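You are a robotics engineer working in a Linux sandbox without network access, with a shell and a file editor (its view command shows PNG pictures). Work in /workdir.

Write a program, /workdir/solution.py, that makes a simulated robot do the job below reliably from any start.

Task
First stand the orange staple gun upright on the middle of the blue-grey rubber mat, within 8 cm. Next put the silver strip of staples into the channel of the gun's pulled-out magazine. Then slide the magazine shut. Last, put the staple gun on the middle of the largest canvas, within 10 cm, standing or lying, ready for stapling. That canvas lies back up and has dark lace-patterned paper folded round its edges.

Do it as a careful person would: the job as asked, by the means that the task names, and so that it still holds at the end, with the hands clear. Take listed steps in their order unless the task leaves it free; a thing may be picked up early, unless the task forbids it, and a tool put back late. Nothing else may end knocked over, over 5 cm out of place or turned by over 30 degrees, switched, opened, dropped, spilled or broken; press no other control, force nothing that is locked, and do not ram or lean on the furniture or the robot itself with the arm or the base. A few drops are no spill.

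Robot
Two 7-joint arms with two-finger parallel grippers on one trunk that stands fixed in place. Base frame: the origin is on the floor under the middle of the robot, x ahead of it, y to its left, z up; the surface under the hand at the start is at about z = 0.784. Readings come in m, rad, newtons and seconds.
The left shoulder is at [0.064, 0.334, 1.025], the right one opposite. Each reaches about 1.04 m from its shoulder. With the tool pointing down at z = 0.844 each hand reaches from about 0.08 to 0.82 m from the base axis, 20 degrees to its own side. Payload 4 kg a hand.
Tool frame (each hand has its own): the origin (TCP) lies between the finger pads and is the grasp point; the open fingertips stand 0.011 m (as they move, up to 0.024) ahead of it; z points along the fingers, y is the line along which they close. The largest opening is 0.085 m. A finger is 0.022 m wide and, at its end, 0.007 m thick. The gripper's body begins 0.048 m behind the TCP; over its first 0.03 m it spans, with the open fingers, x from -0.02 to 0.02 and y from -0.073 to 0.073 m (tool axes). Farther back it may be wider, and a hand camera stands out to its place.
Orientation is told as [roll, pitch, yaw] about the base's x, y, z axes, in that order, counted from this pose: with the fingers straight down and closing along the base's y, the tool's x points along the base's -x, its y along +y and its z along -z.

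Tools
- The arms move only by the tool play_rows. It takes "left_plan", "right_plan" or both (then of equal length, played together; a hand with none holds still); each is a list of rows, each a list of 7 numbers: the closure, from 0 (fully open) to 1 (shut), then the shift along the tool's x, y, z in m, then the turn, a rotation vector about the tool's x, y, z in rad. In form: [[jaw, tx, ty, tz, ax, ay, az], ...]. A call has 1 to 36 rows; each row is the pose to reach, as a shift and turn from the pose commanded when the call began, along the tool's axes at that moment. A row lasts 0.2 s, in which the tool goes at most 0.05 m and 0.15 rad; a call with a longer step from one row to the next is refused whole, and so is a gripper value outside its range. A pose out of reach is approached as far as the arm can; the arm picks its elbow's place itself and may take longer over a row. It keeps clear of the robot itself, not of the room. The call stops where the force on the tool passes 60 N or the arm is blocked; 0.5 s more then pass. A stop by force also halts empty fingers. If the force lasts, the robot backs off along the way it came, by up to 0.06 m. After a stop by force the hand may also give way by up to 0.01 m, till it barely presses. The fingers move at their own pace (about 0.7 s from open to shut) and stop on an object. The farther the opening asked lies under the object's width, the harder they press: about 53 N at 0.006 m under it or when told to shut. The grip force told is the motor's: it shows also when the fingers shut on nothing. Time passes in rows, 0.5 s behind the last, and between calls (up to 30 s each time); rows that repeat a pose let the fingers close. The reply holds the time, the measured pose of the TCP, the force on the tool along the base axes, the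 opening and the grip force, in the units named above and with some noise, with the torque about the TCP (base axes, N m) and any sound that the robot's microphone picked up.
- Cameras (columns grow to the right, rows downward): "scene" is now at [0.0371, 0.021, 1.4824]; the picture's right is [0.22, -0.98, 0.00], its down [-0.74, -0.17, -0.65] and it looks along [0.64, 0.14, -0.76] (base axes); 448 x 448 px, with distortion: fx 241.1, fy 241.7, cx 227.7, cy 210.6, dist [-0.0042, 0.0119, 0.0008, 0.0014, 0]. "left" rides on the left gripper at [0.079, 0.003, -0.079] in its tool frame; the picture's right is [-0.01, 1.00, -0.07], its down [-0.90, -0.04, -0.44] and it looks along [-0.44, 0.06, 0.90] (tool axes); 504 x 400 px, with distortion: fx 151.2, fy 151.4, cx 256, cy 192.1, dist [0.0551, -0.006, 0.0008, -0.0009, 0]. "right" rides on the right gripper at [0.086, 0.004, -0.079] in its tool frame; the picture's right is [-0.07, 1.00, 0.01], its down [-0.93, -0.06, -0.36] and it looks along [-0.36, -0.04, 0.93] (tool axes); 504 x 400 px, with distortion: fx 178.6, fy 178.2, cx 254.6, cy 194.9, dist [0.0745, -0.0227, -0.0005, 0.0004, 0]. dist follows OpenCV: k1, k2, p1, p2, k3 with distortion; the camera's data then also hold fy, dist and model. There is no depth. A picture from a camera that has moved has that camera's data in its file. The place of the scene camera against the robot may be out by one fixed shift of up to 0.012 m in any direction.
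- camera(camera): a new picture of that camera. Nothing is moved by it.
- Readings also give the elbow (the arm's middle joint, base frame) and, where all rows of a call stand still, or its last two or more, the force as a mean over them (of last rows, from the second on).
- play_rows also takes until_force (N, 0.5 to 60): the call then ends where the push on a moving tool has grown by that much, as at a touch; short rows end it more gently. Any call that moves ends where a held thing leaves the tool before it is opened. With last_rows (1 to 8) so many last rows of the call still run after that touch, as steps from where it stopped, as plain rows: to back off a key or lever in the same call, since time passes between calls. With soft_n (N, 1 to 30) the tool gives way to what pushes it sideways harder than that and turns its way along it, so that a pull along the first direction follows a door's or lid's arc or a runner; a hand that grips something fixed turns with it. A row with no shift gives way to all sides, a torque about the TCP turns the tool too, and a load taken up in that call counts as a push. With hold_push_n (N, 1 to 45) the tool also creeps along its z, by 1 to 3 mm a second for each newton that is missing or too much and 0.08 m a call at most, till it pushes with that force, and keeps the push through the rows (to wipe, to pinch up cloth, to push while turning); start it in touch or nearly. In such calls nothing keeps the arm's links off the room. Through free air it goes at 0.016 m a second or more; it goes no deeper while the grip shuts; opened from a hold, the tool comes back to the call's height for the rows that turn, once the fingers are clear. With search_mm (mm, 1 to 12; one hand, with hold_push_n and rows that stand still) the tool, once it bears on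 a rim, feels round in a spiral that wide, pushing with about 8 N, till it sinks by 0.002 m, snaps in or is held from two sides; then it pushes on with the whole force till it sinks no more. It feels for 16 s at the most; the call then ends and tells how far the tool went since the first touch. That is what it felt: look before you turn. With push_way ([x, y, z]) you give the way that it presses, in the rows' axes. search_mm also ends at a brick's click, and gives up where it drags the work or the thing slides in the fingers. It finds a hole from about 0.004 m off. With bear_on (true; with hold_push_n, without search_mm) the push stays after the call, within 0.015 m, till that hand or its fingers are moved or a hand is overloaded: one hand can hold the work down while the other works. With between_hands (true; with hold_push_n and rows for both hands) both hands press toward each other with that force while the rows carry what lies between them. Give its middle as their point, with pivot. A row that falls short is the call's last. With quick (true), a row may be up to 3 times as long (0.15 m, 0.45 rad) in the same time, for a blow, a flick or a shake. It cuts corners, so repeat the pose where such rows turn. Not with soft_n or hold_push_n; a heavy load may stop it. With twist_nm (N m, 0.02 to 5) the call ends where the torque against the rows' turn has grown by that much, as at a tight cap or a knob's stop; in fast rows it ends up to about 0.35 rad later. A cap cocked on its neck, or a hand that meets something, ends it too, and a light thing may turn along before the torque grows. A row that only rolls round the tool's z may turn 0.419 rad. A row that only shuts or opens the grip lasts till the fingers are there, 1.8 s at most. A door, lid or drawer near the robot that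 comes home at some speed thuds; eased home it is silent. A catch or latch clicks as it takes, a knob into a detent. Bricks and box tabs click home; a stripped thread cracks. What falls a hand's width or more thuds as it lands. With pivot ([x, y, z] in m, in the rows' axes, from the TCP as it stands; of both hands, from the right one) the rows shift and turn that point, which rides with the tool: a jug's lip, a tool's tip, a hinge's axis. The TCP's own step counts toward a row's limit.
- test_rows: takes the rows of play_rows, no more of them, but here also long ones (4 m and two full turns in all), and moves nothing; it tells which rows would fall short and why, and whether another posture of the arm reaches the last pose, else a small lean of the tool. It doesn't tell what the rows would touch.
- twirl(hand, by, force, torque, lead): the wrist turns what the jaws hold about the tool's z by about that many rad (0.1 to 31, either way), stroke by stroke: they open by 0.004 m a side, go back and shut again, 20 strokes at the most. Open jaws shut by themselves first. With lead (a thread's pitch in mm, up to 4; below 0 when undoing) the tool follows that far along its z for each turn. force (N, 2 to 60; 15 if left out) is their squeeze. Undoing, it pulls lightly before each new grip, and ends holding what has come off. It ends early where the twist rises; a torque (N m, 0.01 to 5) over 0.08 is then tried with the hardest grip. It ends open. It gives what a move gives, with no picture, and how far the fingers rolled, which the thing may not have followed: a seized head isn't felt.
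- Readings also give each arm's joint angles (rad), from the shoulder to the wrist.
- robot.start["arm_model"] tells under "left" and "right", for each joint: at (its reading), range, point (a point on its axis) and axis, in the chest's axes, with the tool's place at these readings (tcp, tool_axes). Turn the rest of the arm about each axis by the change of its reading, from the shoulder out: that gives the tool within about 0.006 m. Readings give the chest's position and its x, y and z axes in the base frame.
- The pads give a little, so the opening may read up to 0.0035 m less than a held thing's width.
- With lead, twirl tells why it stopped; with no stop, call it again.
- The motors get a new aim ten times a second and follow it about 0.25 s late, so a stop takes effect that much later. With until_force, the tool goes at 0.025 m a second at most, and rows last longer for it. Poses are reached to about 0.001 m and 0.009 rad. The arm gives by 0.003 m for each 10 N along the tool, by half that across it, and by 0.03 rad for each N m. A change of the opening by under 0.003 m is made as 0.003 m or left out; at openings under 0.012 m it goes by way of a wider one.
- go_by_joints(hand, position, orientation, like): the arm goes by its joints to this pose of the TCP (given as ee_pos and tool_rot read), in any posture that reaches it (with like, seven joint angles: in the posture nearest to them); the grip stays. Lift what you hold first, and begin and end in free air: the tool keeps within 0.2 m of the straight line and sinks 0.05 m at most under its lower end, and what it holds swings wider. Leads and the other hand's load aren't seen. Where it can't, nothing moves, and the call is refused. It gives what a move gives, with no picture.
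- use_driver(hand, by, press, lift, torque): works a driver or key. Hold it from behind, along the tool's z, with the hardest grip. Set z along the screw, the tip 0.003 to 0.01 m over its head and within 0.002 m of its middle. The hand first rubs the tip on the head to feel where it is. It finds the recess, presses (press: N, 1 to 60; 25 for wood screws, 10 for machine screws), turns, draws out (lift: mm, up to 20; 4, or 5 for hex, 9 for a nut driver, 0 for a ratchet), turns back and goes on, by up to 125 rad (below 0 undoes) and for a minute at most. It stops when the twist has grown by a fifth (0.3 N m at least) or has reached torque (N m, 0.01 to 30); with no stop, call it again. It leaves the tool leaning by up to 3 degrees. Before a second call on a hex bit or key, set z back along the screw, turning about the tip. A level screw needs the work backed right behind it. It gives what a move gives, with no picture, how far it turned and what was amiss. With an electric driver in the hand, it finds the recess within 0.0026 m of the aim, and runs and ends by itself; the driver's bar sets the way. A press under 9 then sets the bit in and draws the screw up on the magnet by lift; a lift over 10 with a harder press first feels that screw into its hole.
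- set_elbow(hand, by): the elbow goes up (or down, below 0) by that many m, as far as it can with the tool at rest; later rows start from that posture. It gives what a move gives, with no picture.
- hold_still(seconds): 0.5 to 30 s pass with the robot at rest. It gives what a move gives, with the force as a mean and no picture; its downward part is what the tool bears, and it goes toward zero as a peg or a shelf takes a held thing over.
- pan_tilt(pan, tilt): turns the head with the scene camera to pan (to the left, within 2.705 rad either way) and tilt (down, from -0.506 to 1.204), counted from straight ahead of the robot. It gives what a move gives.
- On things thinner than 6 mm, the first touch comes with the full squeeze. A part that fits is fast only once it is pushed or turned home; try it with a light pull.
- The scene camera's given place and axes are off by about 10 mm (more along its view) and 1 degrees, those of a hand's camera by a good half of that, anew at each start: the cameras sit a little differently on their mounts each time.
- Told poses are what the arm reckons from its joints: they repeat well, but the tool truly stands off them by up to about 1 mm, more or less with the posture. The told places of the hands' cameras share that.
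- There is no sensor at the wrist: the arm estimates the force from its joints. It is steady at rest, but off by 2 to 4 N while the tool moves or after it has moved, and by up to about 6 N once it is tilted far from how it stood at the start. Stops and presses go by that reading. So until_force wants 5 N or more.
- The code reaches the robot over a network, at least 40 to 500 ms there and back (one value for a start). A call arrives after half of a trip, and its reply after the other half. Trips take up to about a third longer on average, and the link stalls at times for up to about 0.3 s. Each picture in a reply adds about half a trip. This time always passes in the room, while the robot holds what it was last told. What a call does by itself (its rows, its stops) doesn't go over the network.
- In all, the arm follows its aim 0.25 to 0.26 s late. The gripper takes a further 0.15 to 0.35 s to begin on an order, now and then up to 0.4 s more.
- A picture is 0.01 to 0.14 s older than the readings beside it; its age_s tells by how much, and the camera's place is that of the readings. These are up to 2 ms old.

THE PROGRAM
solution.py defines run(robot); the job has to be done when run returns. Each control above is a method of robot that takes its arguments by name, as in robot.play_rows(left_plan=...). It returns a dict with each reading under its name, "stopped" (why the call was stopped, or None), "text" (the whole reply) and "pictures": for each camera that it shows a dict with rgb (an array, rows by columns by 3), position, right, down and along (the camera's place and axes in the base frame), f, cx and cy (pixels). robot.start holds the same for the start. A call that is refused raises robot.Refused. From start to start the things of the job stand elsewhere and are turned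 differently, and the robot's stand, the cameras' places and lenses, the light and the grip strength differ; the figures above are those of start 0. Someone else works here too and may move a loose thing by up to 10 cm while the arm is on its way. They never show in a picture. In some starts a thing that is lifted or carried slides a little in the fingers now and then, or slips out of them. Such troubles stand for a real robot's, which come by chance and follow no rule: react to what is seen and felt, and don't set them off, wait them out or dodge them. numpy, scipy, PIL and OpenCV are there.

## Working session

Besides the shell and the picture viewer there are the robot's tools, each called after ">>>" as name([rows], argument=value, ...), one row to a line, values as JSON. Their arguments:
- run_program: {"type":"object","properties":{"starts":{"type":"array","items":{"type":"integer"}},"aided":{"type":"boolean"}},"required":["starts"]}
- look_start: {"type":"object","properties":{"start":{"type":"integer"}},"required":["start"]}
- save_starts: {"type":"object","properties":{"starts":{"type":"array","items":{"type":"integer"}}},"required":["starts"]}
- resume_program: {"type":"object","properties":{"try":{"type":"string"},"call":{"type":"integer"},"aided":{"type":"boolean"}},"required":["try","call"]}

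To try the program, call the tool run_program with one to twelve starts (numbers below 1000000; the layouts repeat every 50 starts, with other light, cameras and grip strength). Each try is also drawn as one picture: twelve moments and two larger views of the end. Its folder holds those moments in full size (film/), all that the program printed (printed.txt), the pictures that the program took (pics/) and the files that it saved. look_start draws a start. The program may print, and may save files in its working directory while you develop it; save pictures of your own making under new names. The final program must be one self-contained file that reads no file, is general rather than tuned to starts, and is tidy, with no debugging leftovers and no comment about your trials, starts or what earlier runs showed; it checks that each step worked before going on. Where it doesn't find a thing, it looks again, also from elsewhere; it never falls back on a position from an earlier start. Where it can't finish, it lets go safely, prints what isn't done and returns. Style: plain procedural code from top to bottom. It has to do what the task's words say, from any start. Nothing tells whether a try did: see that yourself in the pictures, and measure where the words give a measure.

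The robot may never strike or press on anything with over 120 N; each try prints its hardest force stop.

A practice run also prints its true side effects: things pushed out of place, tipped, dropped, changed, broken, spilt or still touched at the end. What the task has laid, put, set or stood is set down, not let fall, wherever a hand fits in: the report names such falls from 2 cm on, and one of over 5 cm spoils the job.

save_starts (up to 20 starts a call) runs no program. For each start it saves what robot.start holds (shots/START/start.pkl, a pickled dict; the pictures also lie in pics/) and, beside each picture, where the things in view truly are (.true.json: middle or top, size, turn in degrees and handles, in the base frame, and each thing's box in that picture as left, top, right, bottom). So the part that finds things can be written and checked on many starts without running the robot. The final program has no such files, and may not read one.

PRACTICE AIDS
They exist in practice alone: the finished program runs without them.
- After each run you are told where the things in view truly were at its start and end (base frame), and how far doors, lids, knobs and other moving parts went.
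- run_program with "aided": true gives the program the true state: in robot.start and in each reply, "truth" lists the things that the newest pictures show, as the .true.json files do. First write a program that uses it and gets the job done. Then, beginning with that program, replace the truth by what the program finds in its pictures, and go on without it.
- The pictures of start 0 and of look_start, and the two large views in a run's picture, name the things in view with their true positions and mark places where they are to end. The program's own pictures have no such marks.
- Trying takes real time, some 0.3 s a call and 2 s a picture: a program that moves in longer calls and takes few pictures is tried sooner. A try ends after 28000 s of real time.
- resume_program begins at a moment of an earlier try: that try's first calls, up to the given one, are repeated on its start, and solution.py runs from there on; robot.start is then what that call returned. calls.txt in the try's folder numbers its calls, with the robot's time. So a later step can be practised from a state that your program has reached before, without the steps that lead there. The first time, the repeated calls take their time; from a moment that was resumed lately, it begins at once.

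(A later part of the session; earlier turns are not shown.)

View /workdir/runs/016_start5/film.png

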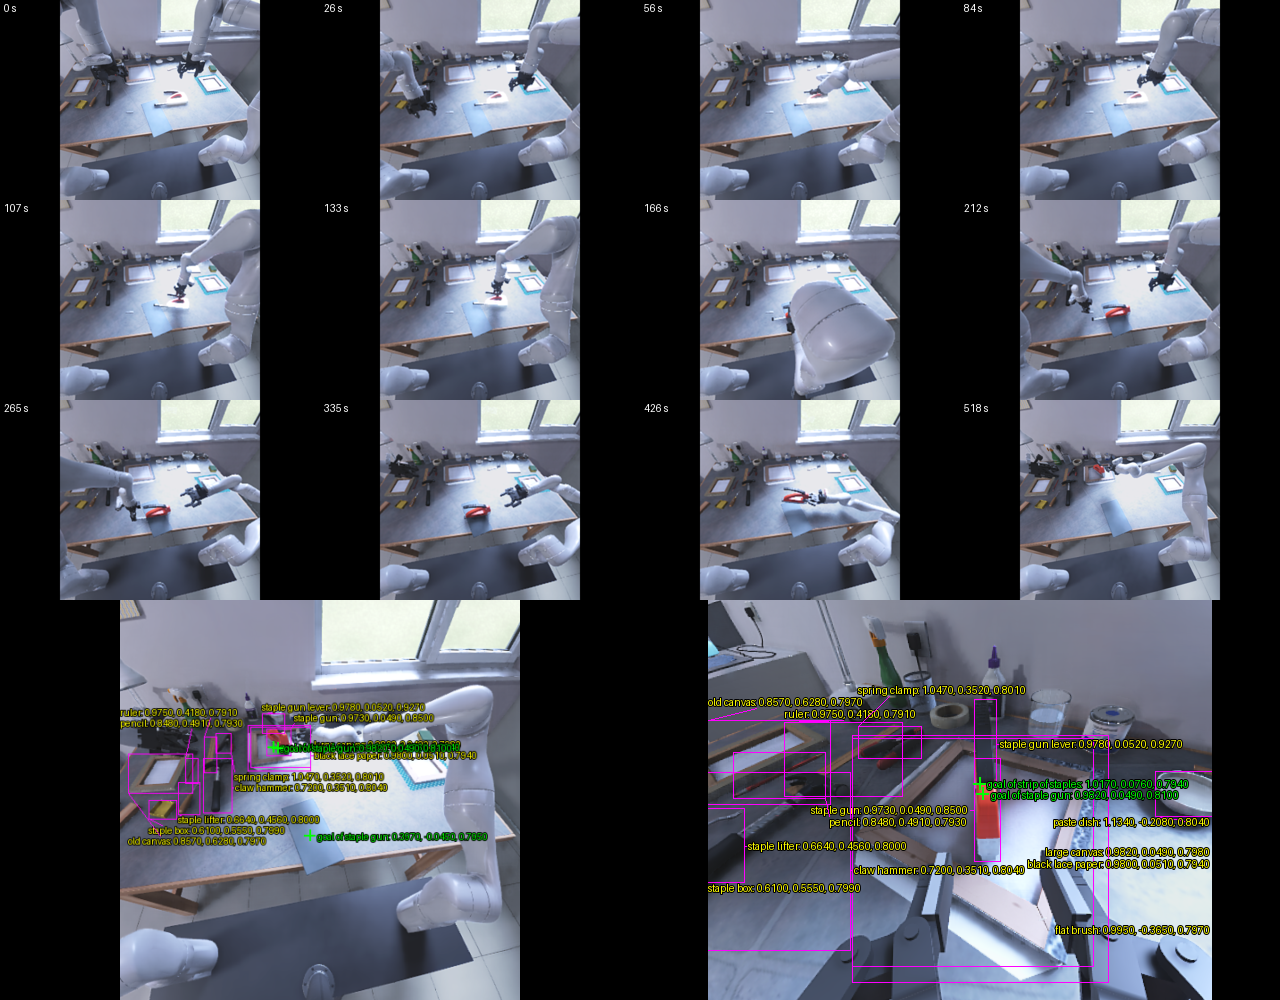

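```bash
cd /workdir && grep -n -B9 -A6 -E "lost its hold" runs/016_start5/printed.txt | cut -c1-250; echo ......; grep -n -B14 -A10 -E "ran into" runs/016_start5/printed.txt | cut -c1-250 | head -40
```

```text
59-> come_up_to_gun/fit_resting_gun (([ 0.4285 -0.2408  0.8059] rpy[88.9 -1.1 73.1]) 0.9623) 0.0s
60-> do_job/come_up_to_gun None 0.1s
61-   56 play_r R t111 [0.5167, -0.2599, 0.8208] F[0.2, 0.0, -0.4] o0.0443/0 q[ 0.19  0.63  0.09  1.79 -0.14  0.71 -1.45] el1.36 10  
62-   57 play_r R t113 [0.5167, -0.2599, 0.8209] F[0.4, 0.1, 0.0] o0.0263/20 q[ 0.19  0.63  0.09  1.79 -0.14  0.72 -1.45] el1.37   
63-   58 play_r R t114 [0.5162, -0.2591, 0.8608] F[0.0, 1.2, -5.7] o0.0259/19 q[ 0.2   0.56  0.11  1.76 -0.13  0.82 -1.47] el1.38   
64-   60 pic right TRUE ([ 0.4281 -0.2399  0.8384] rpy[87.5  2.3 73.2]) strip [0.466, 0.155, 0.793] 171.0/0 silic [0.397, -0.047, 0.792] 103.0/0 large [0.982, 0.049, 0.798] 93.0/0
65-> fit check_grip (([ 0.4274 -0.2406  0.8387] rpy[86.5  2.1 73.3]) 0.9517) guess ([ 0.4284 -0.2385  0.847 ] rpy[89.7 -2.5 72.1])
66-> do_job/check_grip False 0.1s
67-   61 play_r R t117 [0.5347, -0.2255, 0.8808] F[-0.3, 0.6, -1.6] o0.0000/14 q[ 0.35  0.43  0.14  1.98 -0.04  0.42 -1.51] el1.41  stopped in row 4 (right hand): the held thing left the tool; the comma 
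68:Setback while standing the gun on the mat: the right hand lost its hold
69-> let_go None 0.0s
70-   62 play_r R t118 [0.5348, -0.2254, 0.8806] F[0.2, 0.6, -1.1] o0.0202/0 q[ 0.35  0.43  0.14  1.98 -0.04  0.41 -1.51] el1.41   
71-   63 play_r R t120 [0.5159, -0.228, 0.9373] F[0.8, 1.1, -1.4] o0.0202/0 q[ 0.39  0.3   0.17  1.96 -0.01  0.57 -1.53] el1.43   
72-   64 play_r R t121 [0.5159, -0.2275, 1.0007] F[-0.1, 1.4, -1.0] o0.0202/0 q[ 0.4   0.21  0.18  1.83  0.01  0.78 -1.55] el1.44   
73-   65 go_by_ R t127 [0.4201, -0.3396, 1.0197] F[0.4, 0.8, -0.9] o0.0202/0 q[-0.03  0.16  0.    1.78 -0.    1.21  0.04] el1.44   
74-> let_go None 0.0s
......
225-> come_up_to_gun/fit_resting_gun (([ 0.3927 -0.0689  0.7952] rpy[-0.2  0.1 90.9]) 0.9533) 0.0s
226-> put_gun_on_canvas/come_up_to_gun None 0.1s
227-   190 play_r R t341 [0.3938, -0.1364, 0.8596] F[-1.1, 0.9, -0.9] o0.0684/0 q[-1.07  1.73 -1.48  2.15  0.89  0.62  0.96] el0.97 10  
228-   191 play_r R t342 [0.3938, -0.1365, 0.8596] F[-1.4, 0.8, -0.5] o0.0277/20 q[-1.07  1.73 -1.48  2.15  0.89  0.62  0.97] el0.97   
229-> put_gun_on_canvas/place_on_canvas ([0.973  0.0487 0.7894] rpy[ 0.   0.  32.9]) 0.0s
230-   192 play_r R t344 [0.3943, -0.148, 0.8982] F[0.2, 1.4, -6.2] o0.0277/20 q[-1.15  1.89 -1.57  2.12  0.77  0.72  1.09] el0.90   
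231-   194 pic left TRUE ([ 0.3941 -0.0813  0.8317] rpy[-0.   5.1 90.6]) strip [12.748, -31.25, -99.987] 180.0/0 silic [0.397, -0.047, 0.792] 103.0/0 large [0.982, 0.049, 0.798] 93.0/0
232-> fit check_grip (([ 0.3934 -0.0822  0.8341] rpy[-0.3  3.5 90.3]) 0.8885) guess ([ 0.3938 -0.0687  0.8477] rpy[ -0.1 -11.2  90.4])
233-> put_gun_on_canvas/check_grip False 0.1s
234-   195 play_r R t346 [0.3953, -0.1485, 0.8917] F[-0.3, 3.3, -6.8] o0.0277/20 q[-1.21  2.12 -1.49  2.01  0.57  0.8   1.43] el0.81   
235-   197 pic left TRUE ([ 0.3932 -0.0668  0.8454] rpy[ 0.6 -9.8 91.2]) strip [12.748, -31.25, -99.987] 180.0/0 silic [0.397, -0.047, 0.792] 103.0/0 large [0.982, 0.049, 0.798] 93.0/0
236-> fit check_grip (([ 0.3926 -0.0671  0.8479] rpy[  0.3 -11.3  90.6]) 0.9184) guess ([ 0.3927 -0.0676  0.8477] rpy[  0.3 -12.   90.8])
237-> put_gun_on_canvas/check_grip True 0.1s
238-   198 play_r R t351 [0.4625, -0.1447, 0.8963] F[1.3, 3.1, -6.8] o0.0277/19 q[-1.15  2.02 -1.44  1.98  0.44  0.57  1.55] el0.85  stopped in row 6 (right hand): the arm was blocked (upper arm on somet 
239:Setback while putting the gun on the canvas: the right hand ran into something
240-   199 go_by_ L t355 [0.3298, 0.5199, 1.02] F[0.6, -0.9, 1.4] o0.0853/0 q[-0.05  0.08  0.62  1.87 -0.05  1.2   0.69] el1.44   
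241-> let_go None 0.0s
242-   200 play_r R t357 [0.3949, -0.1491, 0.8913] F[0.6, 2.0, -6.5] o0.0277/20 q[-1.2   2.   -1.38  2.01  0.38  0.74  1.62] el0.85   
243-   201 play_r R t358 [0.3944, -0.1473, 0.8986] F[0.0, 2.5, -6.4] o0.0277/20 q[-1.14  1.7  -1.39  2.11  0.4   0.59  1.45] el0.98   
244-   202 play_r R t359 [0.3938, -0.1369, 0.8597] F[1.8, 1.9, -0.8] o0.0277/19 q[-1.05  1.55 -1.29  2.15  0.47  0.46  1.39] el1.04   
245-   203 play_r R t360 [0.3935, -0.1369, 0.8598] F[1.3, 2.3, -0.4] o0.0277/20 q[-1.05  1.54 -1.29  2.15  0.47  0.46  1.39] el1.04 7 stopped in row 3 (right hand): the force on the tool changed by as muc 
246-   204 play_r R t362 [0.3936, -0.1371, 0.8598] F[0.4, 1.6, -0.4] o0.0277/20 q[-1.05  1.54 -1.29  2.15  0.47  0.46  1.39] el1.04 7 stopped in row 3 (right hand): the force on the tool changed by as muc 
247-   205 play_r R t363 [0.3936, -0.137, 0.8598] F[0.2, 2.3, -1.0] o0.0482/0 q[-1.05  1.53 -1.29  2.15  0.47  0.46  1.38] el1.05   
248-   206 play_r R t365 [0.3942, -0.1927, 0.8824] F[0.4, 3.1, -1.7] o0.0482/0 q[-1.19  1.52 -1.37  2.1   0.42  0.67  1.42] el1.05   
249-   207 play_r R t366 [0.3947, -0.1926, 0.9996] F[-1.1, 2.2, -1.5] o0.0482/0 q[-1.22  1.32 -1.61  2.07  0.23  0.77  1.29] el1.13   
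--
272-> come_up_to_gun/fit_resting_gun (([ 0.3949 -0.0691  0.7956] rpy[-0.4  0.1 89.8]) 0.9594) 0.0s
273-> put_gun_on_canvas/come_up_to_gun None 0.1s
274-   225 play_r R t412 [0.3939, -0.1372, 0.8613] F[0.7, 2.5, -1.6] o0.0684/0 q[-1.08  1.72 -1.48  2.15  0.88  0.62  0.97] el0.97 10  
275-   226 play_r R t414 [0.3942, -0.1374, 0.8613] F[0.7, 2.7, -1.7] o0.0277/19 q[-1.08  1.72 -1.48  2.15  0.88  0.62  0.97] el0.97   
276-> put_gun_on_canvas/place_on_canvas ([0.973  0.0487 0.7894] rpy[ 0.   0.  32.9]) 0.0s
277-   227 play_r R t415 [0.3938, -0.1493, 0.8973] F[-0.7, 3.2, -7.2] o0.0277/19 q[-1.15  1.88 -1.57  2.11  0.76  0.72  1.09] el0.90   
278-   229 pic left TRUE ([ 0.394  -0.079   0.8316] rpy[ 0.   2.9 90.6]) strip [12.748, -31.25, -99.987] 180.0/0 silic [0.397, -0.047, 0.792] 103.0/0 large [0.982, 0.049, 0.798] 93.0/0
279-> fit check_grip (([ 0.3927 -0.0801  0.8336] rpy[-0.   1.2 90.3]) 0.9017) guess ([ 0.3931 -0.0701  0.8466] rpy[  0.2 -11.1  90.3])
280-> put_gun_on_canvas/check_grip False 0.1s
281-   230 play_r R t417 [0.3963, -0.15, 0.8936] F[1.1, 3.6, -6.6] o0.0277/20 q[-1.2   2.09 -1.51  2.03  0.62  0.79  1.36] el0.82   
282-   232 pic left TRUE ([ 0.3959 -0.0669  0.8454] rpy[-0.  -9.7 90.6]) strip [12.748, -31.25, -99.987] 180.0/0 silic [0.397, -0.047, 0.792] 103.0/0 large [0.982, 0.049, 0.798] 93.0/0
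283-> fit check_grip (([ 0.3944 -0.0683  0.8472] rpy[ -0.3 -10.6  90.3]) 0.9014) guess ([ 0.3942 -0.0688  0.8464] rpy[ -0.1 -11.3  90.5])
284-> put_gun_on_canvas/check_grip True 0.1s
285-   233 play_r R t421 [0.4822, -0.1424, 0.8894] F[0.0, 3.0, -7.5] o0.0277/20 q[-1.11  1.96 -1.42  1.95  0.38  0.53  1.6 ] el0.87  stopped in row 6 (right hand): the arm was blocked (upper arm on somet 
```

```bash
cd /workdir && sed -n '215,227p;305,400p' runs/016_start5/printed.txt | sed 's/strip \[.*//' | cut -c1-200; grep -n "198\|233" runs/016_start5/calls.txt | cut -c1-400 | head
```

```text
   181 play_r R t316 [0.1975, -0.0713, 1.0215] F[0.7, 1.2, -0.4] o0.0853/0 q[ 1.46 -0.   -0.26  2.15  0.66  1.18 -2.03] el1.45   
   183 pic right TRUE ([ 0.393  -0.068   0.7945] rpy[ 0.   0.  90.6]) 
> find_gun/search_gun (([ 0.3962 -0.068   0.7935] rpy[-0.4 -0.2 90.7]) 0.8888) 0.3s
> put_gun_on_canvas/find_gun view 0.3s
   184 play_r L t321 [0.6874, 0.3301, 1.0391] F[0.8, -0.6, 2.0] o0.0853/0 q[-0.34  0.79  0.18  1.16 -1.12  1.51  1.97] el1.32   
> put_gun_on_canvas/watch None 0.0s
   185 go_by_ R t331 [0.5002, -0.3598, 1.0495] F[0.2, 1.3, -1.9] o0.0853/0 q[-0.79  0.62 -1.29  1.43  0.6   1.52  1.1 ] el1.37   
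   186 go_by_ R t334 [0.3975, -0.2483, 0.9532] F[0.4, 2.5, -0.9] o0.0853/0 q[-1.28  1.65 -1.76  2.    0.59  1.03  1.07] el1.00   
   187 play_r R t336 [0.3969, -0.2004, 0.884] F[0.0, 1.9, -0.6] o0.0684/0 q[-1.21  1.74 -1.58  2.08  0.74  0.85  1.08] el0.96   
   189 pic right TRUE ([ 0.393  -0.068   0.7945] rpy[ 0.   0.  90.6]) 
> come_up_to_gun/fit_resting_gun (([ 0.3927 -0.0689  0.7952] rpy[-0.2  0.1 90.9]) 0.9533) 0.0s
> put_gun_on_canvas/come_up_to_gun None 0.1s
   190 play_r R t341 [0.3938, -0.1364, 0.8596] F[-1.1, 0.9, -0.9] o0.0684/0 q[-1.07  1.73 -1.48  2.15  0.89  0.62  0.96] el0.97 10  
   248 play_r R t450 [0.7862, 0.0022, 1.0197] F[-0.9, 0.7, -1.2] o0.0853/0 q[ 0.44  0.84 -0.11  0.84  0.27  0.88 -0.33] el1.31   
   250 pic right TRUE ([ 0.394  -0.068   0.7945] rpy[ 0.  0. 90.]) 
> find_flat_thing/find_rectangle ([0.978  0.052  0.8034] 0.0349 0.9079) 0.6s
> put_gun_on_canvas/find_flat_thing ([0.978  0.052  0.8034] 0.0349) 1.3s
   251 play_r R t457 [0.2003, -0.0705, 1.0188] F[1.2, 1.3, -1.3] o0.0853/0 q[ 1.48  0.   -0.23  2.15  0.67  1.17 -2.03] el1.45   
   253 pic right TRUE ([ 0.394  -0.068   0.7945] rpy[ 0.  0. 90.]) 
> find_gun/search_gun (([ 0.3973 -0.0679  0.7934] rpy[-0.4 -0.1 89.9]) 0.8915) 0.4s
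> put_gun_on_canvas/find_gun view 0.4s
   254 play_r L t462 [0.6887, 0.3306, 1.0392] F[1.6, -1.7, 2.0] o0.0853/0 q[-0.35  0.79  0.16  1.15 -1.1   1.5   1.96] el1.32   
> put_gun_on_canvas/watch None 0.0s
   255 go_by_ R t471 [0.5002, -0.3592, 1.0496] F[-0.1, 1.5, -0.6] o0.0853/0 q[-0.79  0.63 -1.3   1.43  0.6   1.53  1.09] el1.37   
   256 go_by_ R t475 [0.3958, -0.2465, 0.9528] F[0.0, 1.4, -3.0] o0.0853/0 q[-1.29  1.64 -1.75  2.02  0.59  1.    1.06] el1.00   
   257 play_r R t477 [0.397, -0.2023, 0.8846] F[-0.2, 2.7, -1.8] o0.0684/0 q[-1.22  1.73 -1.59  2.09  0.76  0.84  1.06] el0.96   
   259 pic right TRUE ([ 0.394  -0.068   0.7945] rpy[ 0.  0. 90.]) 
> come_up_to_gun/fit_resting_gun (([ 0.3962 -0.0688  0.795 ] rpy[-0.3  0.1 89. ]) 0.9601) 0.0s
> put_gun_on_canvas/come_up_to_gun None 0.1s
   260 play_r R t483 [0.3951, -0.1367, 0.8598] F[0.7, 2.6, -1.9] o0.0684/0 q[-1.08  1.71 -1.46  2.16  0.89  0.6   0.96] el0.97 10  
   261 play_r R t484 [0.3946, -0.1367, 0.8598] F[-0.3, 2.5, -1.9] o0.0277/20 q[-1.08  1.71 -1.46  2.16  0.89  0.6   0.96] el0.97   
> put_gun_on_canvas/place_on_canvas ([0.973  0.0487 0.7894] rpy[ 0.   0.  32.9]) 0.0s
   262 play_r R t486 [0.3951, -0.1485, 0.898] F[-1.7, 2.3, -6.1] o0.0277/20 q[-1.15  1.89 -1.57  2.12  0.78  0.71  1.07] el0.90   
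   264 pic left TRUE ([ 0.395  -0.0687  0.8476] rpy[  0. -11.  90.]) 
> fit check_grip (([ 0.3954 -0.0677  0.8505] rpy[ -0.1 -12.1  89.7]) 0.8968) guess ([ 0.3953 -0.0693  0.8472] rpy[ -0.1 -11.   90. ])
> put_gun_on_canvas/check_grip True 0.1s
   265 play_r R t490 [0.5693, -0.103, 0.895] F[0.1, 2.2, -7.2] o0.0277/20 q[-0.9   1.74 -1.46  1.93  0.88  0.23  0.9 ] el0.96   
   267 pic left TRUE ([ 0.5967 -0.0289  0.8445] rpy[  0.1 -10.4  69.7]) 
> fit check_grip (([ 0.5997 -0.0267  0.8464] rpy[  0.2 -11.8  70.5]) 0.8005) guess ([ 0.5963 -0.0272  0.8463] rpy[  0.1 -11.5  70.2])
> put_gun_on_canvas/check_grip True 0.1s
   268 play_r R t494 [0.7451, -0.0462, 0.8967] F[0.5, 3.1, -7.4] o0.0277/19 q[-0.49  1.42 -1.12  1.66  0.67 -0.35  0.7 ] el1.09   
   270 pic left TRUE ([0.7966 0.0137 0.8444] rpy[-0.  -9.8 49.5]) 
> fit check_grip (([0.7966 0.0121 0.8454] rpy[ -0.1 -10.   50.2]) 0.8276) guess ([0.7998 0.0146 0.8468] rpy[ -0.  -11.1  50.1])
> put_gun_on_canvas/check_grip True 0.1s
   271 set_el R t498 [0.7449, -0.0465, 0.8968] F[1.8, 4.0, -6.7] o0.0277/20 q[-0.53  1.56 -1.3   1.66  0.24 -0.27  1.29] el1.04   
   272 play_r R t500 [0.9048, 0.0089, 0.8956] F[2.3, 3.0, -5.4] o0.0277/20 q[-0.15  1.57 -1.25  1.13  0.08 -0.39  1.26] el1.03   
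   274 pic left TRUE ([0.9725 0.0511 0.8446] rpy[  0.  -10.9  32.6]) 
> fit check_grip (([0.9726 0.0513 0.8457] rpy[  0.  -11.6  33.3]) 0.8463) guess ([0.9724 0.0503 0.8463] rpy[ -0.  -11.3  33.1])
> put_gun_on_canvas/check_grip True 0.1s
   275 play_r R t504 [0.9147, 0.0123, 0.8856] F[1.9, 2.9, -6.0] o0.0277/20 q[-0.01  1.32 -0.82  1.02 -0.36 -0.19  1.2 ] el1.13   
   277 pic left TRUE ([0.972  0.0484 0.8195] rpy[ 0.   1.1 31.9]) 
> fit check_grip (([0.9734 0.0493 0.8201] rpy[ 0.2  0.1 33. ]) 0.8032) guess ([0.9733 0.0488 0.821 ] rpy[ 0.1 -0.  32.8])
> put_gun_on_canvas/check_grip True 0.1s
   278 play_r R t509 [0.9153, 0.0125, 0.8553] F[2.3, 2.5, -2.5] o0.0277/20 q[-0.03  1.41 -0.9   1.01 -0.26 -0.23  1.19] el1.10 7 stopped in row 14 (right hand): the force on the tool changed by as mu 
   279 play_r R t510 [0.915, 0.012, 0.855] F[1.6, 2.9, -1.3] o0.0277/20 q[-0.03  1.41 -0.9   1.01 -0.25 -0.23  1.19] el1.10 7 stopped in row 4 (right hand): the force on the tool changed by as muc 
   280 play_r R t512 [0.914, 0.0129, 0.8534] F[2.3, 2.4, -0.1] o0.0482/0 q[-0.02  1.4  -0.89  1.01 -0.26 -0.23  1.19] el1.10   
   281 play_r R t514 [0.8669, -0.017, 0.8767] F[1.3, 2.2, -1.4] o0.0482/0 q[-0.14  1.32 -0.94  1.29 -0.21 -0.36  1.16] el1.14   
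   283 pic right TRUE ([0.973  0.049  0.7905] rpy[ 0.   0.  31.9]) 
> set_gun_down/fit_resting_gun (([0.9704 0.0506 0.792 ] rpy[ 0.7 -0.2 33.3]) 0.9545) 0.0s
> put_gun_on_canvas/set_gun_down None 0.1s
   284 play_r R t517 [0.8039, -0.057, 0.9655] F[2.1, 2.2, -1.2] o0.0482/0 q[-0.28  1.07 -0.97  1.58 -0.3  -0.41  1.12] el1.23   
   286 pic left TRUE ([0.973  0.049  0.7905] rpy[ 0.   0.  31.9]) 
> follow/find_rectangle ([0.978  0.056  0.8034] 0.0349 0.6693) 0.3s
> follow/find_rectangle ([0.978  0.056  0.8034] 0.0349 0.6693) 0.4s
> put_gun_on_canvas/follow ([0.978  0.052  0.8034] 0.0349) 0.7s
> put_gun_on_canvas/fit_resting_gun (([0.9731 0.0495 0.7921] rpy[ 0.6 -0.4 32.8]) 0.8915) 0.0s
> do_job/put_gun_on_canvas None 3.0s
> do_job None 3.0s
END t 517.9 calls 286
                                                                                                                                                                                                        
106:106 198.3 s hold_still
107:107 198.5 s camera
134:134 233.1 s play_rows
198:198 350.6 s play_rows
233:233 421.4 s play_rows
```

```bash
cd /workdir && for s in 0 3 10; do echo == $s; awk '/put_gun_on_canvas\/come_up_to_gun/{p=1} p' runs/016_start$s/printed.txt | grep -E "^   [0-9]+ (play|set_el|pic)" | sed 's/strip \[.*//; s/F\[[^]]*\]//; s/silic.*//' | cut -c1-130; done
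```

```text
== 0
   164 play_r R t324 [0.4526, 0.0699, 0.8547]  o0.0679/0 q[-0.44  1.48 -1.24  1.97  0.91  0.05  0.72] el1.07 10  
   165 play_r R t326 [0.4529, 0.0698, 0.855]  o0.0276/53 q[-0.44  1.48 -1.24  1.97  0.91  0.05  0.72] el1.07   
   166 play_r R t327 [0.4531, 0.0583, 0.891]  o0.0276/53 q[-0.55  1.7  -1.41  1.98  0.95  0.15  0.82] el0.97   
   168 pic left TRUE ([0.4551 0.1393 0.8406] rpy[  0.  -11.   89.4]) 
   169 play_r R t331 [0.5898, 0.0743, 0.8913]  o0.0276/53 q[-0.43  1.58 -1.28  1.79  0.87 -0.15  0.75] el1.03   
   171 pic left TRUE ([0.614  0.1526 0.8407] rpy[  0.6 -11.6  72.1]) 
   172 play_r R t334 [0.7241, 0.0958, 0.8973]  o0.0276/53 q[-0.18  1.35 -1.01  1.55  0.56 -0.4   0.64] el1.12   
   174 pic left TRUE ([0.7704 0.1608 0.8433] rpy[ 0.1 -9.2 54.9]) 
   175 set_el R t339 [0.7241, 0.0956, 0.8969]  o0.0276/53 q[-0.26  1.57 -1.34  1.54 -0.   -0.32  1.5 ] el1.03   
   176 play_r R t341 [0.8472, 0.1221, 0.8923]  o0.0276/53 q[-0.03  1.63 -1.38  1.14 -0.05 -0.39  1.51] el1.01   
   178 pic left TRUE ([0.9096 0.1743 0.8416] rpy[  0.  -10.9  40.5]) 
   179 play_r R t344 [0.854, 0.1282, 0.8786]  o0.0276/53 q[ 0.11  1.35 -0.88  1.03 -0.44 -0.2   1.33] el1.12   
   181 pic left TRUE ([0.9075 0.1726 0.8125] rpy[ 0.   0.6 40.5]) 
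   182 play_r R t350 [0.8546, 0.1268, 0.8503]  o0.0276/53 q[ 0.09  1.44 -0.97  1.03 -0.35 -0.25  1.37] el1.09 7 stopped in row 14 
   183 play_r R t351 [0.8544, 0.1276, 0.8485]  o0.0276/53 q[ 0.09  1.44 -0.97  1.02 -0.34 -0.25  1.36] el1.08 7 stopped in row 3 (
   184 play_r R t352 [0.8542, 0.1276, 0.8485]  o0.0276/53 q[ 0.09  1.44 -0.98  1.02 -0.34 -0.25  1.36] el1.08 7 stopped in row 3 (
   185 play_r R t354 [0.854, 0.1272, 0.849]  o0.0484/0 q[ 0.09  1.44 -0.97  1.03 -0.33 -0.25  1.36] el1.09   
   186 play_r R t356 [0.8117, 0.0917, 0.8716]  o0.0480/0 q[-0.04  1.36 -1.02  1.3  -0.3  -0.37  1.32] el1.12   
   188 pic right TRUE ([0.908  0.173  0.7845] rpy[ 0.   0.  40.5]) 
   189 play_r R t359 [0.7566, 0.0436, 0.9618]  o0.0480/0 q[-0.17  1.11 -1.04  1.58 -0.42 -0.41  1.29] el1.22   
   191 pic left TRUE ([0.908  0.173  0.7845] rpy[ 0.   0.  40.5]) 
== 3
   156 play_r R t308 [0.4168, -0.1022, 0.8577]  o0.0679/0 q[-0.96  1.7  -1.44  2.11  0.9   0.52  0.94] el0.98 10  
   157 play_r R t309 [0.4167, -0.1023, 0.8578]  o0.0281/77 q[-0.96  1.7  -1.44  2.11  0.9   0.52  0.94] el0.98   
   158 play_r R t311 [0.4177, -0.1134, 0.8941]  o0.0281/77 q[-1.03  1.87 -1.55  2.07  0.79  0.63  1.07] el0.91   
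   160 pic left TRUE ([ 0.4168 -0.0337  0.8426] rpy[  1.2 -11.   89.4]) 
   161 play_r R t314 [0.5057, -0.1476, 0.8936]  o0.0281/77 q[-1.1   1.8  -1.44  2.09  0.88  0.29  0.97] el0.94   
   163 pic left TRUE ([ 0.532  -0.0708  0.8438] rpy[  1.2 -12.1  70.3]) 
   164 play_r R t318 [0.5919, -0.1744, 0.8953]  o0.0281/78 q[-0.96  1.46 -1.13  2.13  0.87 -0.35  0.76] el1.08   
   166 pic left TRUE ([ 0.6417 -0.1118  0.8436] rpy[  0.6 -11.   50.8]) 
   167 set_el R t322 [0.5924, -0.1752, 0.895]  o0.0281/77 q[-1.    1.57 -1.24  2.13  0.49 -0.27  1.2 ] el1.03   
   168 play_r R t324 [0.674, -0.1918, 0.8954]  o0.0281/78 q[-0.84  1.49 -1.19  2.09  0.28 -0.64  1.23] el1.06   
   170 pic left TRUE ([ 0.7386 -0.1463  0.8424] rpy[ 1.2 -9.8 34.7]) 
   171 set_el R t327 [0.6741, -0.192, 0.8954]  o0.0277/78 q[-0.86  1.58 -1.28  2.09  0.15 -0.62  1.43] el1.03   
   172 play_r R t329 [0.6829, -0.1867, 0.8814]  o0.0277/78 q[-0.77  1.36 -1.2   2.04 -0.08 -0.56  1.38] el1.12   
   174 pic left TRUE ([ 0.7392 -0.1479  0.8145] rpy[ 0.6  0.6 34.8]) 
   175 play_r R t334 [0.6835, -0.1862, 0.8541]  o0.0277/77 q[-0.77  1.44 -1.18  2.03 -0.02 -0.58  1.41] el1.09 7 stopped in row 13
   176 play_r R t335 [0.6824, -0.1868, 0.8533]  o0.0277/78 q[-0.77  1.44 -1.18  2.03 -0.02 -0.58  1.4 ] el1.09 7 stopped in row 3 
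   177 play_r R t337 [0.6828, -0.1865, 0.8531]  o0.0480/0 q[-0.77  1.44 -1.18  2.03 -0.02 -0.58  1.4 ] el1.09   
   178 play_r R t339 [0.6371, -0.2175, 0.8755]  o0.0480/0 q[-0.89  1.37 -1.19  2.17 -0.01 -0.6   1.38] el1.11   
   180 pic right TRUE ([ 0.74   -0.148   0.7875] rpy[ 0.   0.  34.8]) 
   181 play_r R t342 [0.577, -0.2593, 0.9656]  o0.0480/0 q[-1.14  1.12 -1.35  2.32 -0.13 -0.44  1.31] el1.21   
   183 pic left TRUE ([ 0.74   -0.148   0.7875] rpy[ 0.   0.  34.8]) 
== 10
   153 play_r R t284 [0.3932, -0.1032, 0.8517]  o0.0684/0 q[-0.99  1.69 -1.4   2.19  0.97  0.46  0.88] el0.98 10  
   154 play_r R t285 [0.3931, -0.1033, 0.8519]  o0.0281/34 q[-0.99  1.69 -1.4   2.19  0.97  0.46  0.88] el0.98   
   155 play_r R t286 [0.3948, -0.1151, 0.8871]  o0.0281/34 q[-1.08  1.88 -1.51  2.15  0.85  0.6   1.03] el0.90   
   157 pic left TRUE ([ 0.3934 -0.0331  0.8357] rpy[  1.7 -11.5  89.4]) 
   158 play_r R t290 [0.5274, -0.0636, 0.8898]  o0.0281/34 q[-0.84  1.76 -1.45  1.98  0.92  0.23  0.89] el0.95   
   160 pic left TRUE ([0.5462 0.0142 0.8376] rpy[  0.5 -11.   76.4]) 
   161 play_r R t292 [0.5235, -0.0689, 0.8944]  o0.0276/34 q[-0.84  1.66 -1.41  2.01  0.91  0.19  0.84] el1.00   
   163 pic left TRUE ([0.5431 0.0071 0.8381] rpy[-0.1 -8.1 76. ]) 
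   164 play_r R t296 [0.6566, -0.0125, 0.8948]  o0.0276/33 q[-0.53  1.42 -1.18  1.79  0.76 -0.2   0.71] el1.09   
   166 pic left TRUE ([0.6934 0.0553 0.8369] rpy[ 0.  -6.9 61.6]) 
   167 play_r R t299 [0.6581, -0.0095, 0.8905]  o0.0276/34 q[-0.54  1.51 -1.21  1.79  0.82 -0.24  0.74] el1.06   
   169 pic left TRUE ([0.6979 0.0607 0.8376] rpy[ -0.6 -11.   61.3]) 
   170 play_r R t302 [0.7751, 0.0424, 0.8901]  o0.0276/34 q[-0.26  1.44 -1.09  1.47  0.6  -0.37  0.71] el1.08   
   172 pic left TRUE ([0.8273 0.1047 0.8386] rpy[ -0. -11.  50.]) 
   173 set_el R t306 [0.7749, 0.0425, 0.8901]  o0.0276/33 q[-0.3   1.55 -1.25  1.47  0.35 -0.3   1.11] el1.04   
   174 play_r R t307 [0.7834, 0.0516, 0.877]  o0.0276/33 q[-0.18  1.32 -1.    1.39  0.12 -0.19  1.  ] el1.14   
   176 pic left TRUE ([0.8286 0.1035 0.8095] rpy[-0.   0.6 49.5]) 
   177 play_r R t312 [0.7834, 0.051, 0.8474]  o0.0276/34 q[-0.19  1.39 -1.03  1.38  0.15 -0.21  1.04] el1.11 7 stopped in row 14 (
   178 play_r R t313 [0.7842, 0.0508, 0.8472]  o0.0276/34 q[-0.19  1.4  -1.03  1.38  0.16 -0.21  1.04] el1.10 7 stopped in row 3 (
   179 play_r R t314 [0.7833, 0.0516, 0.8471]  o0.0473/0 q[-0.19  1.4  -1.03  1.38  0.16 -0.21  1.04] el1.10   
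   180 play_r R t316 [0.7473, 0.0095, 0.8704]  o0.0473/0 q[-0.3   1.31 -1.03  1.58  0.15 -0.27  1.02] el1.14   
   182 pic right TRUE ([0.83   0.104  0.7805] rpy[ 0.   0.  49.9]) 
   183 play_r R t319 [0.6994, -0.0474, 0.9607]  o0.0473/0 q[-0.48  1.08 -1.1   1.79  0.1  -0.22  0.95] el1.23   
   185 pic left TRUE ([0.83   0.104  0.7805] rpy[ 0.   0.  49.9]) 
```

```bash
cd /workdir && for s in 0 5 10; do echo == $s; grep -B22 -A8 "do_job/set_gun_down" runs/016_start$s/printed.txt | grep -E "^   [0-9]+ (play|set_el|go_by)" | sed 's/strip \[.*//; s/F\[[^]]*\]//; s/silic.*//' | cut -c1-120; done; grep -n "def " xkin.py
```

```text
== 0
   58 play_r R t123 [0.6413, -0.137, 0.8542]  o0.0260/53 q[ 0.32  0.89  0.    1.09 -0.01  1.17 -1.06] el1.29   
   61 play_r R t127 [0.5581, -0.1811, 0.8992]  o0.0260/53 q[ 0.98  0.5   0.69  2.24 -0.01 -0.19 -1.63] el1.39   
   64 play_r R t131 [0.5436, 0.0399, 0.9183]  o0.0260/52 q[ 1.76  1.35  0.95  1.97 -1.36 -0.67 -1.34] el1.11   
   67 play_r R t135 [0.4333, 0.1493, 0.914]  o0.0260/53 q[ 1.67  1.14  0.36  1.69 -1.63 -1.24 -0.82] el1.20   
   70 play_r R t140 [0.4331, 0.1496, 0.879]  o0.0257/52 q[ 1.66  1.22  0.35  1.66 -1.64 -1.24 -0.87] el1.17 7 stopped in
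   71 play_r R t142 [0.4327, 0.1496, 0.8789]  o0.0257/53 q[ 1.66  1.22  0.35  1.66 -1.64 -1.25 -0.87] el1.17 7 stopped i
   72 play_r R t143 [0.4327, 0.1496, 0.8793]  o0.0459/0 q[ 1.66  1.21  0.35  1.66 -1.64 -1.24 -0.86] el1.17   
   73 play_r R t145 [0.3731, 0.15, 0.8799]  o0.0459/0 q[ 1.67  1.19  0.17  1.67 -1.66 -1.42 -0.86] el1.18   
   76 play_r R t148 [0.3727, 0.1495, 0.9927]  o0.0459/0 q[ 1.61  0.93  0.08  1.74 -1.6  -1.5  -0.69] el1.28   
   77 play_r R t149 [0.3715, 0.15, 1.0637]  o0.0459/0 q[ 1.62  0.78  0.08  1.74 -1.6  -1.51 -0.53] el1.32   
   78 go_by_ R t154 [0.6997, -0.1997, 1.0993]  o0.0459/0 q[ 0.38  0.55  0.01  2.15 -0.41 -1.15 -0.98] el1.38   
   79 go_by_ R t159 [0.6498, -0.3397, 1.079]  o0.0459/0 q[-0.09  0.22 -0.08  1.81  0.    0.33 -0.59] el1.44   
   80 go_by_ R t162 [0.4194, -0.34, 1.0198]  o0.0459/0 q[-0.06  0.16 -0.04  1.78  0.    1.21  0.02] el1.44   
   81 play_r R t166 [0.2562, 0.1391, 1.0149]  o0.0853/0 q[ 1.26  0.49 -0.4   1.54  0.83  1.3  -1.92] el1.40   
== 5
   74 play_r R t141 [0.5475, -0.2498, 0.8601]  o0.0259/20 q[ 0.2   0.64  0.08  1.59 -0.1   0.94 -1.44] el1.36   
   77 play_r R t144 [0.5572, -0.1816, 0.9055]  o0.0259/20 q[ 1.    0.49  0.73  2.24  0.16 -0.18 -1.76] el1.40   
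   80 play_r R t148 [0.5447, -0.1004, 0.9239]  o0.0259/20 q[ 1.58  1.36  0.92  2.37 -0.82 -0.99 -1.97] el1.11   
   83 play_r R t152 [0.3749, -0.0576, 0.9194]  o0.0259/20 q[ 1.63  1.1   0.1   2.4  -1.52 -1.48 -1.5 ] el1.22   
   86 play_r R t157 [0.3753, -0.0585, 0.8858]  o0.0259/20 q[ 1.63  1.21  0.1   2.36 -1.53 -1.48 -1.57] el1.17 7 stopped 
   87 play_r R t159 [0.3758, -0.0585, 0.8852]  o0.0259/20 q[ 1.63  1.21  0.11  2.36 -1.53 -1.48 -1.57] el1.17 7 stopped 
   88 play_r R t160 [0.3759, -0.0573, 0.8854]  o0.0464/0 q[ 1.63  1.21  0.11  2.35 -1.53 -1.48 -1.56] el1.17   
   89 play_r R t162 [0.3154, -0.0596, 0.885]  o0.0464/0 q[ 1.59  1.23 -0.22  2.34 -1.71 -1.72 -1.57] el1.17   
   92 play_r R t165 [0.316, -0.0596, 0.9999]  o0.0464/0 q[ 1.56  0.84 -0.28  2.44 -1.75 -1.75 -1.29] el1.31   
   93 play_r R t166 [0.3155, -0.0372, 1.0392]  o0.0464/0 q[ 1.53  0.7  -0.3   2.37 -1.73 -1.76 -1.08] el1.35   
   94 go_by_ R t171 [0.7001, -0.2002, 1.1003]  o0.0464/0 q[ 0.39  0.55  0.02  2.15 -0.4  -1.15 -0.98] el1.38   
   95 go_by_ R t176 [0.6498, -0.3403, 1.0805]  o0.0464/0 q[-0.09  0.21 -0.07  1.81 -0.01  0.33 -0.58] el1.44   
   96 go_by_ R t180 [0.4197, -0.3401, 1.0198]  o0.0464/0 q[-0.04  0.16 -0.01  1.77 -0.    1.21  0.03] el1.44   
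   97 play_r R t182 [0.1998, -0.0668, 1.0197]  o0.0853/0 q[-0.15 -0.4  -1.42  2.11  0.24  0.93 -1.42] el1.41   
== 10
   51 play_r R t96 [0.5733, -0.181, 0.8488]  o0.0265/34 q[ 0.31  0.71  0.05  1.48 -0.05  0.93 -1.29] el1.34   
   54 play_r R t100 [0.5591, -0.1818, 0.8948]  o0.0265/34 q[ 1.02  0.55  0.73  2.28  0.   -0.29 -1.66] el1.38   
   57 play_r R t103 [0.5455, -0.1004, 0.9135]  o0.0265/33 q[ 1.54  1.38  0.81  2.33 -0.95 -1.07 -1.86] el1.10   
   60 play_r R t108 [0.3735, -0.0238, 0.9092]  o0.0265/34 q[ 1.64  1.13  0.1   2.26 -1.57 -1.51 -1.38] el1.20   
   63 play_r R t113 [0.3735, -0.0242, 0.8755]  o0.0260/34 q[ 1.64  1.23  0.1   2.22 -1.58 -1.5  -1.44] el1.17 7 stopped 
   64 play_r R t114 [0.3735, -0.0242, 0.8755]  o0.0265/34 q[ 1.64  1.23  0.1   2.22 -1.58 -1.5  -1.43] el1.17 7 stopped 
   65 play_r R t116 [0.3735, -0.0242, 0.8756]  o0.0468/0 q[ 1.64  1.23  0.1   2.22 -1.58 -1.5  -1.42] el1.17   
   66 play_r R t118 [0.3245, -0.0238, 0.874]  o0.0468/0 q[ 1.62  1.23 -0.11  2.2  -1.69 -1.67 -1.42] el1.17   
   69 play_r R t120 [0.3241, -0.025, 0.9889]  o0.0468/0 q[ 1.58  0.89 -0.18  2.31 -1.7  -1.72 -1.19] el1.29   
   70 play_r R t122 [0.3241, -0.0194, 1.0597]  o0.0468/0 q[ 1.56  0.66 -0.21  2.3  -1.69 -1.75 -0.96] el1.36   
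   71 go_by_ R t126 [0.7005, -0.2006, 1.1001]  o0.0468/0 q[ 0.39  0.55  0.03  2.15 -0.41 -1.16 -0.98] el1.38   
   72 go_by_ R t131 [0.6496, -0.3395, 1.0805]  o0.0468/0 q[-0.1   0.21 -0.08  1.81  0.    0.33 -0.6 ] el1.44   
   73 go_by_ R t135 [0.4201, -0.3397, 1.0197]  o0.0468/0 q[-0.03  0.16 -0.    1.77  0.    1.21  0.03] el1.44   
   74 play_r R t138 [0.196, -0.0329, 1.0105]  o0.0853/0 q[ 0.72  0.28 -1.19  2.06  0.86  1.36 -2.28] el1.43   
1:def rot(axis, a):
5:def load_arms(start):
10:def fk(h, q):
16:def ik(h, p, R, q0, it=60):
26:def byj(h, p, R, like=None):
30:def tell(pic=False):
```

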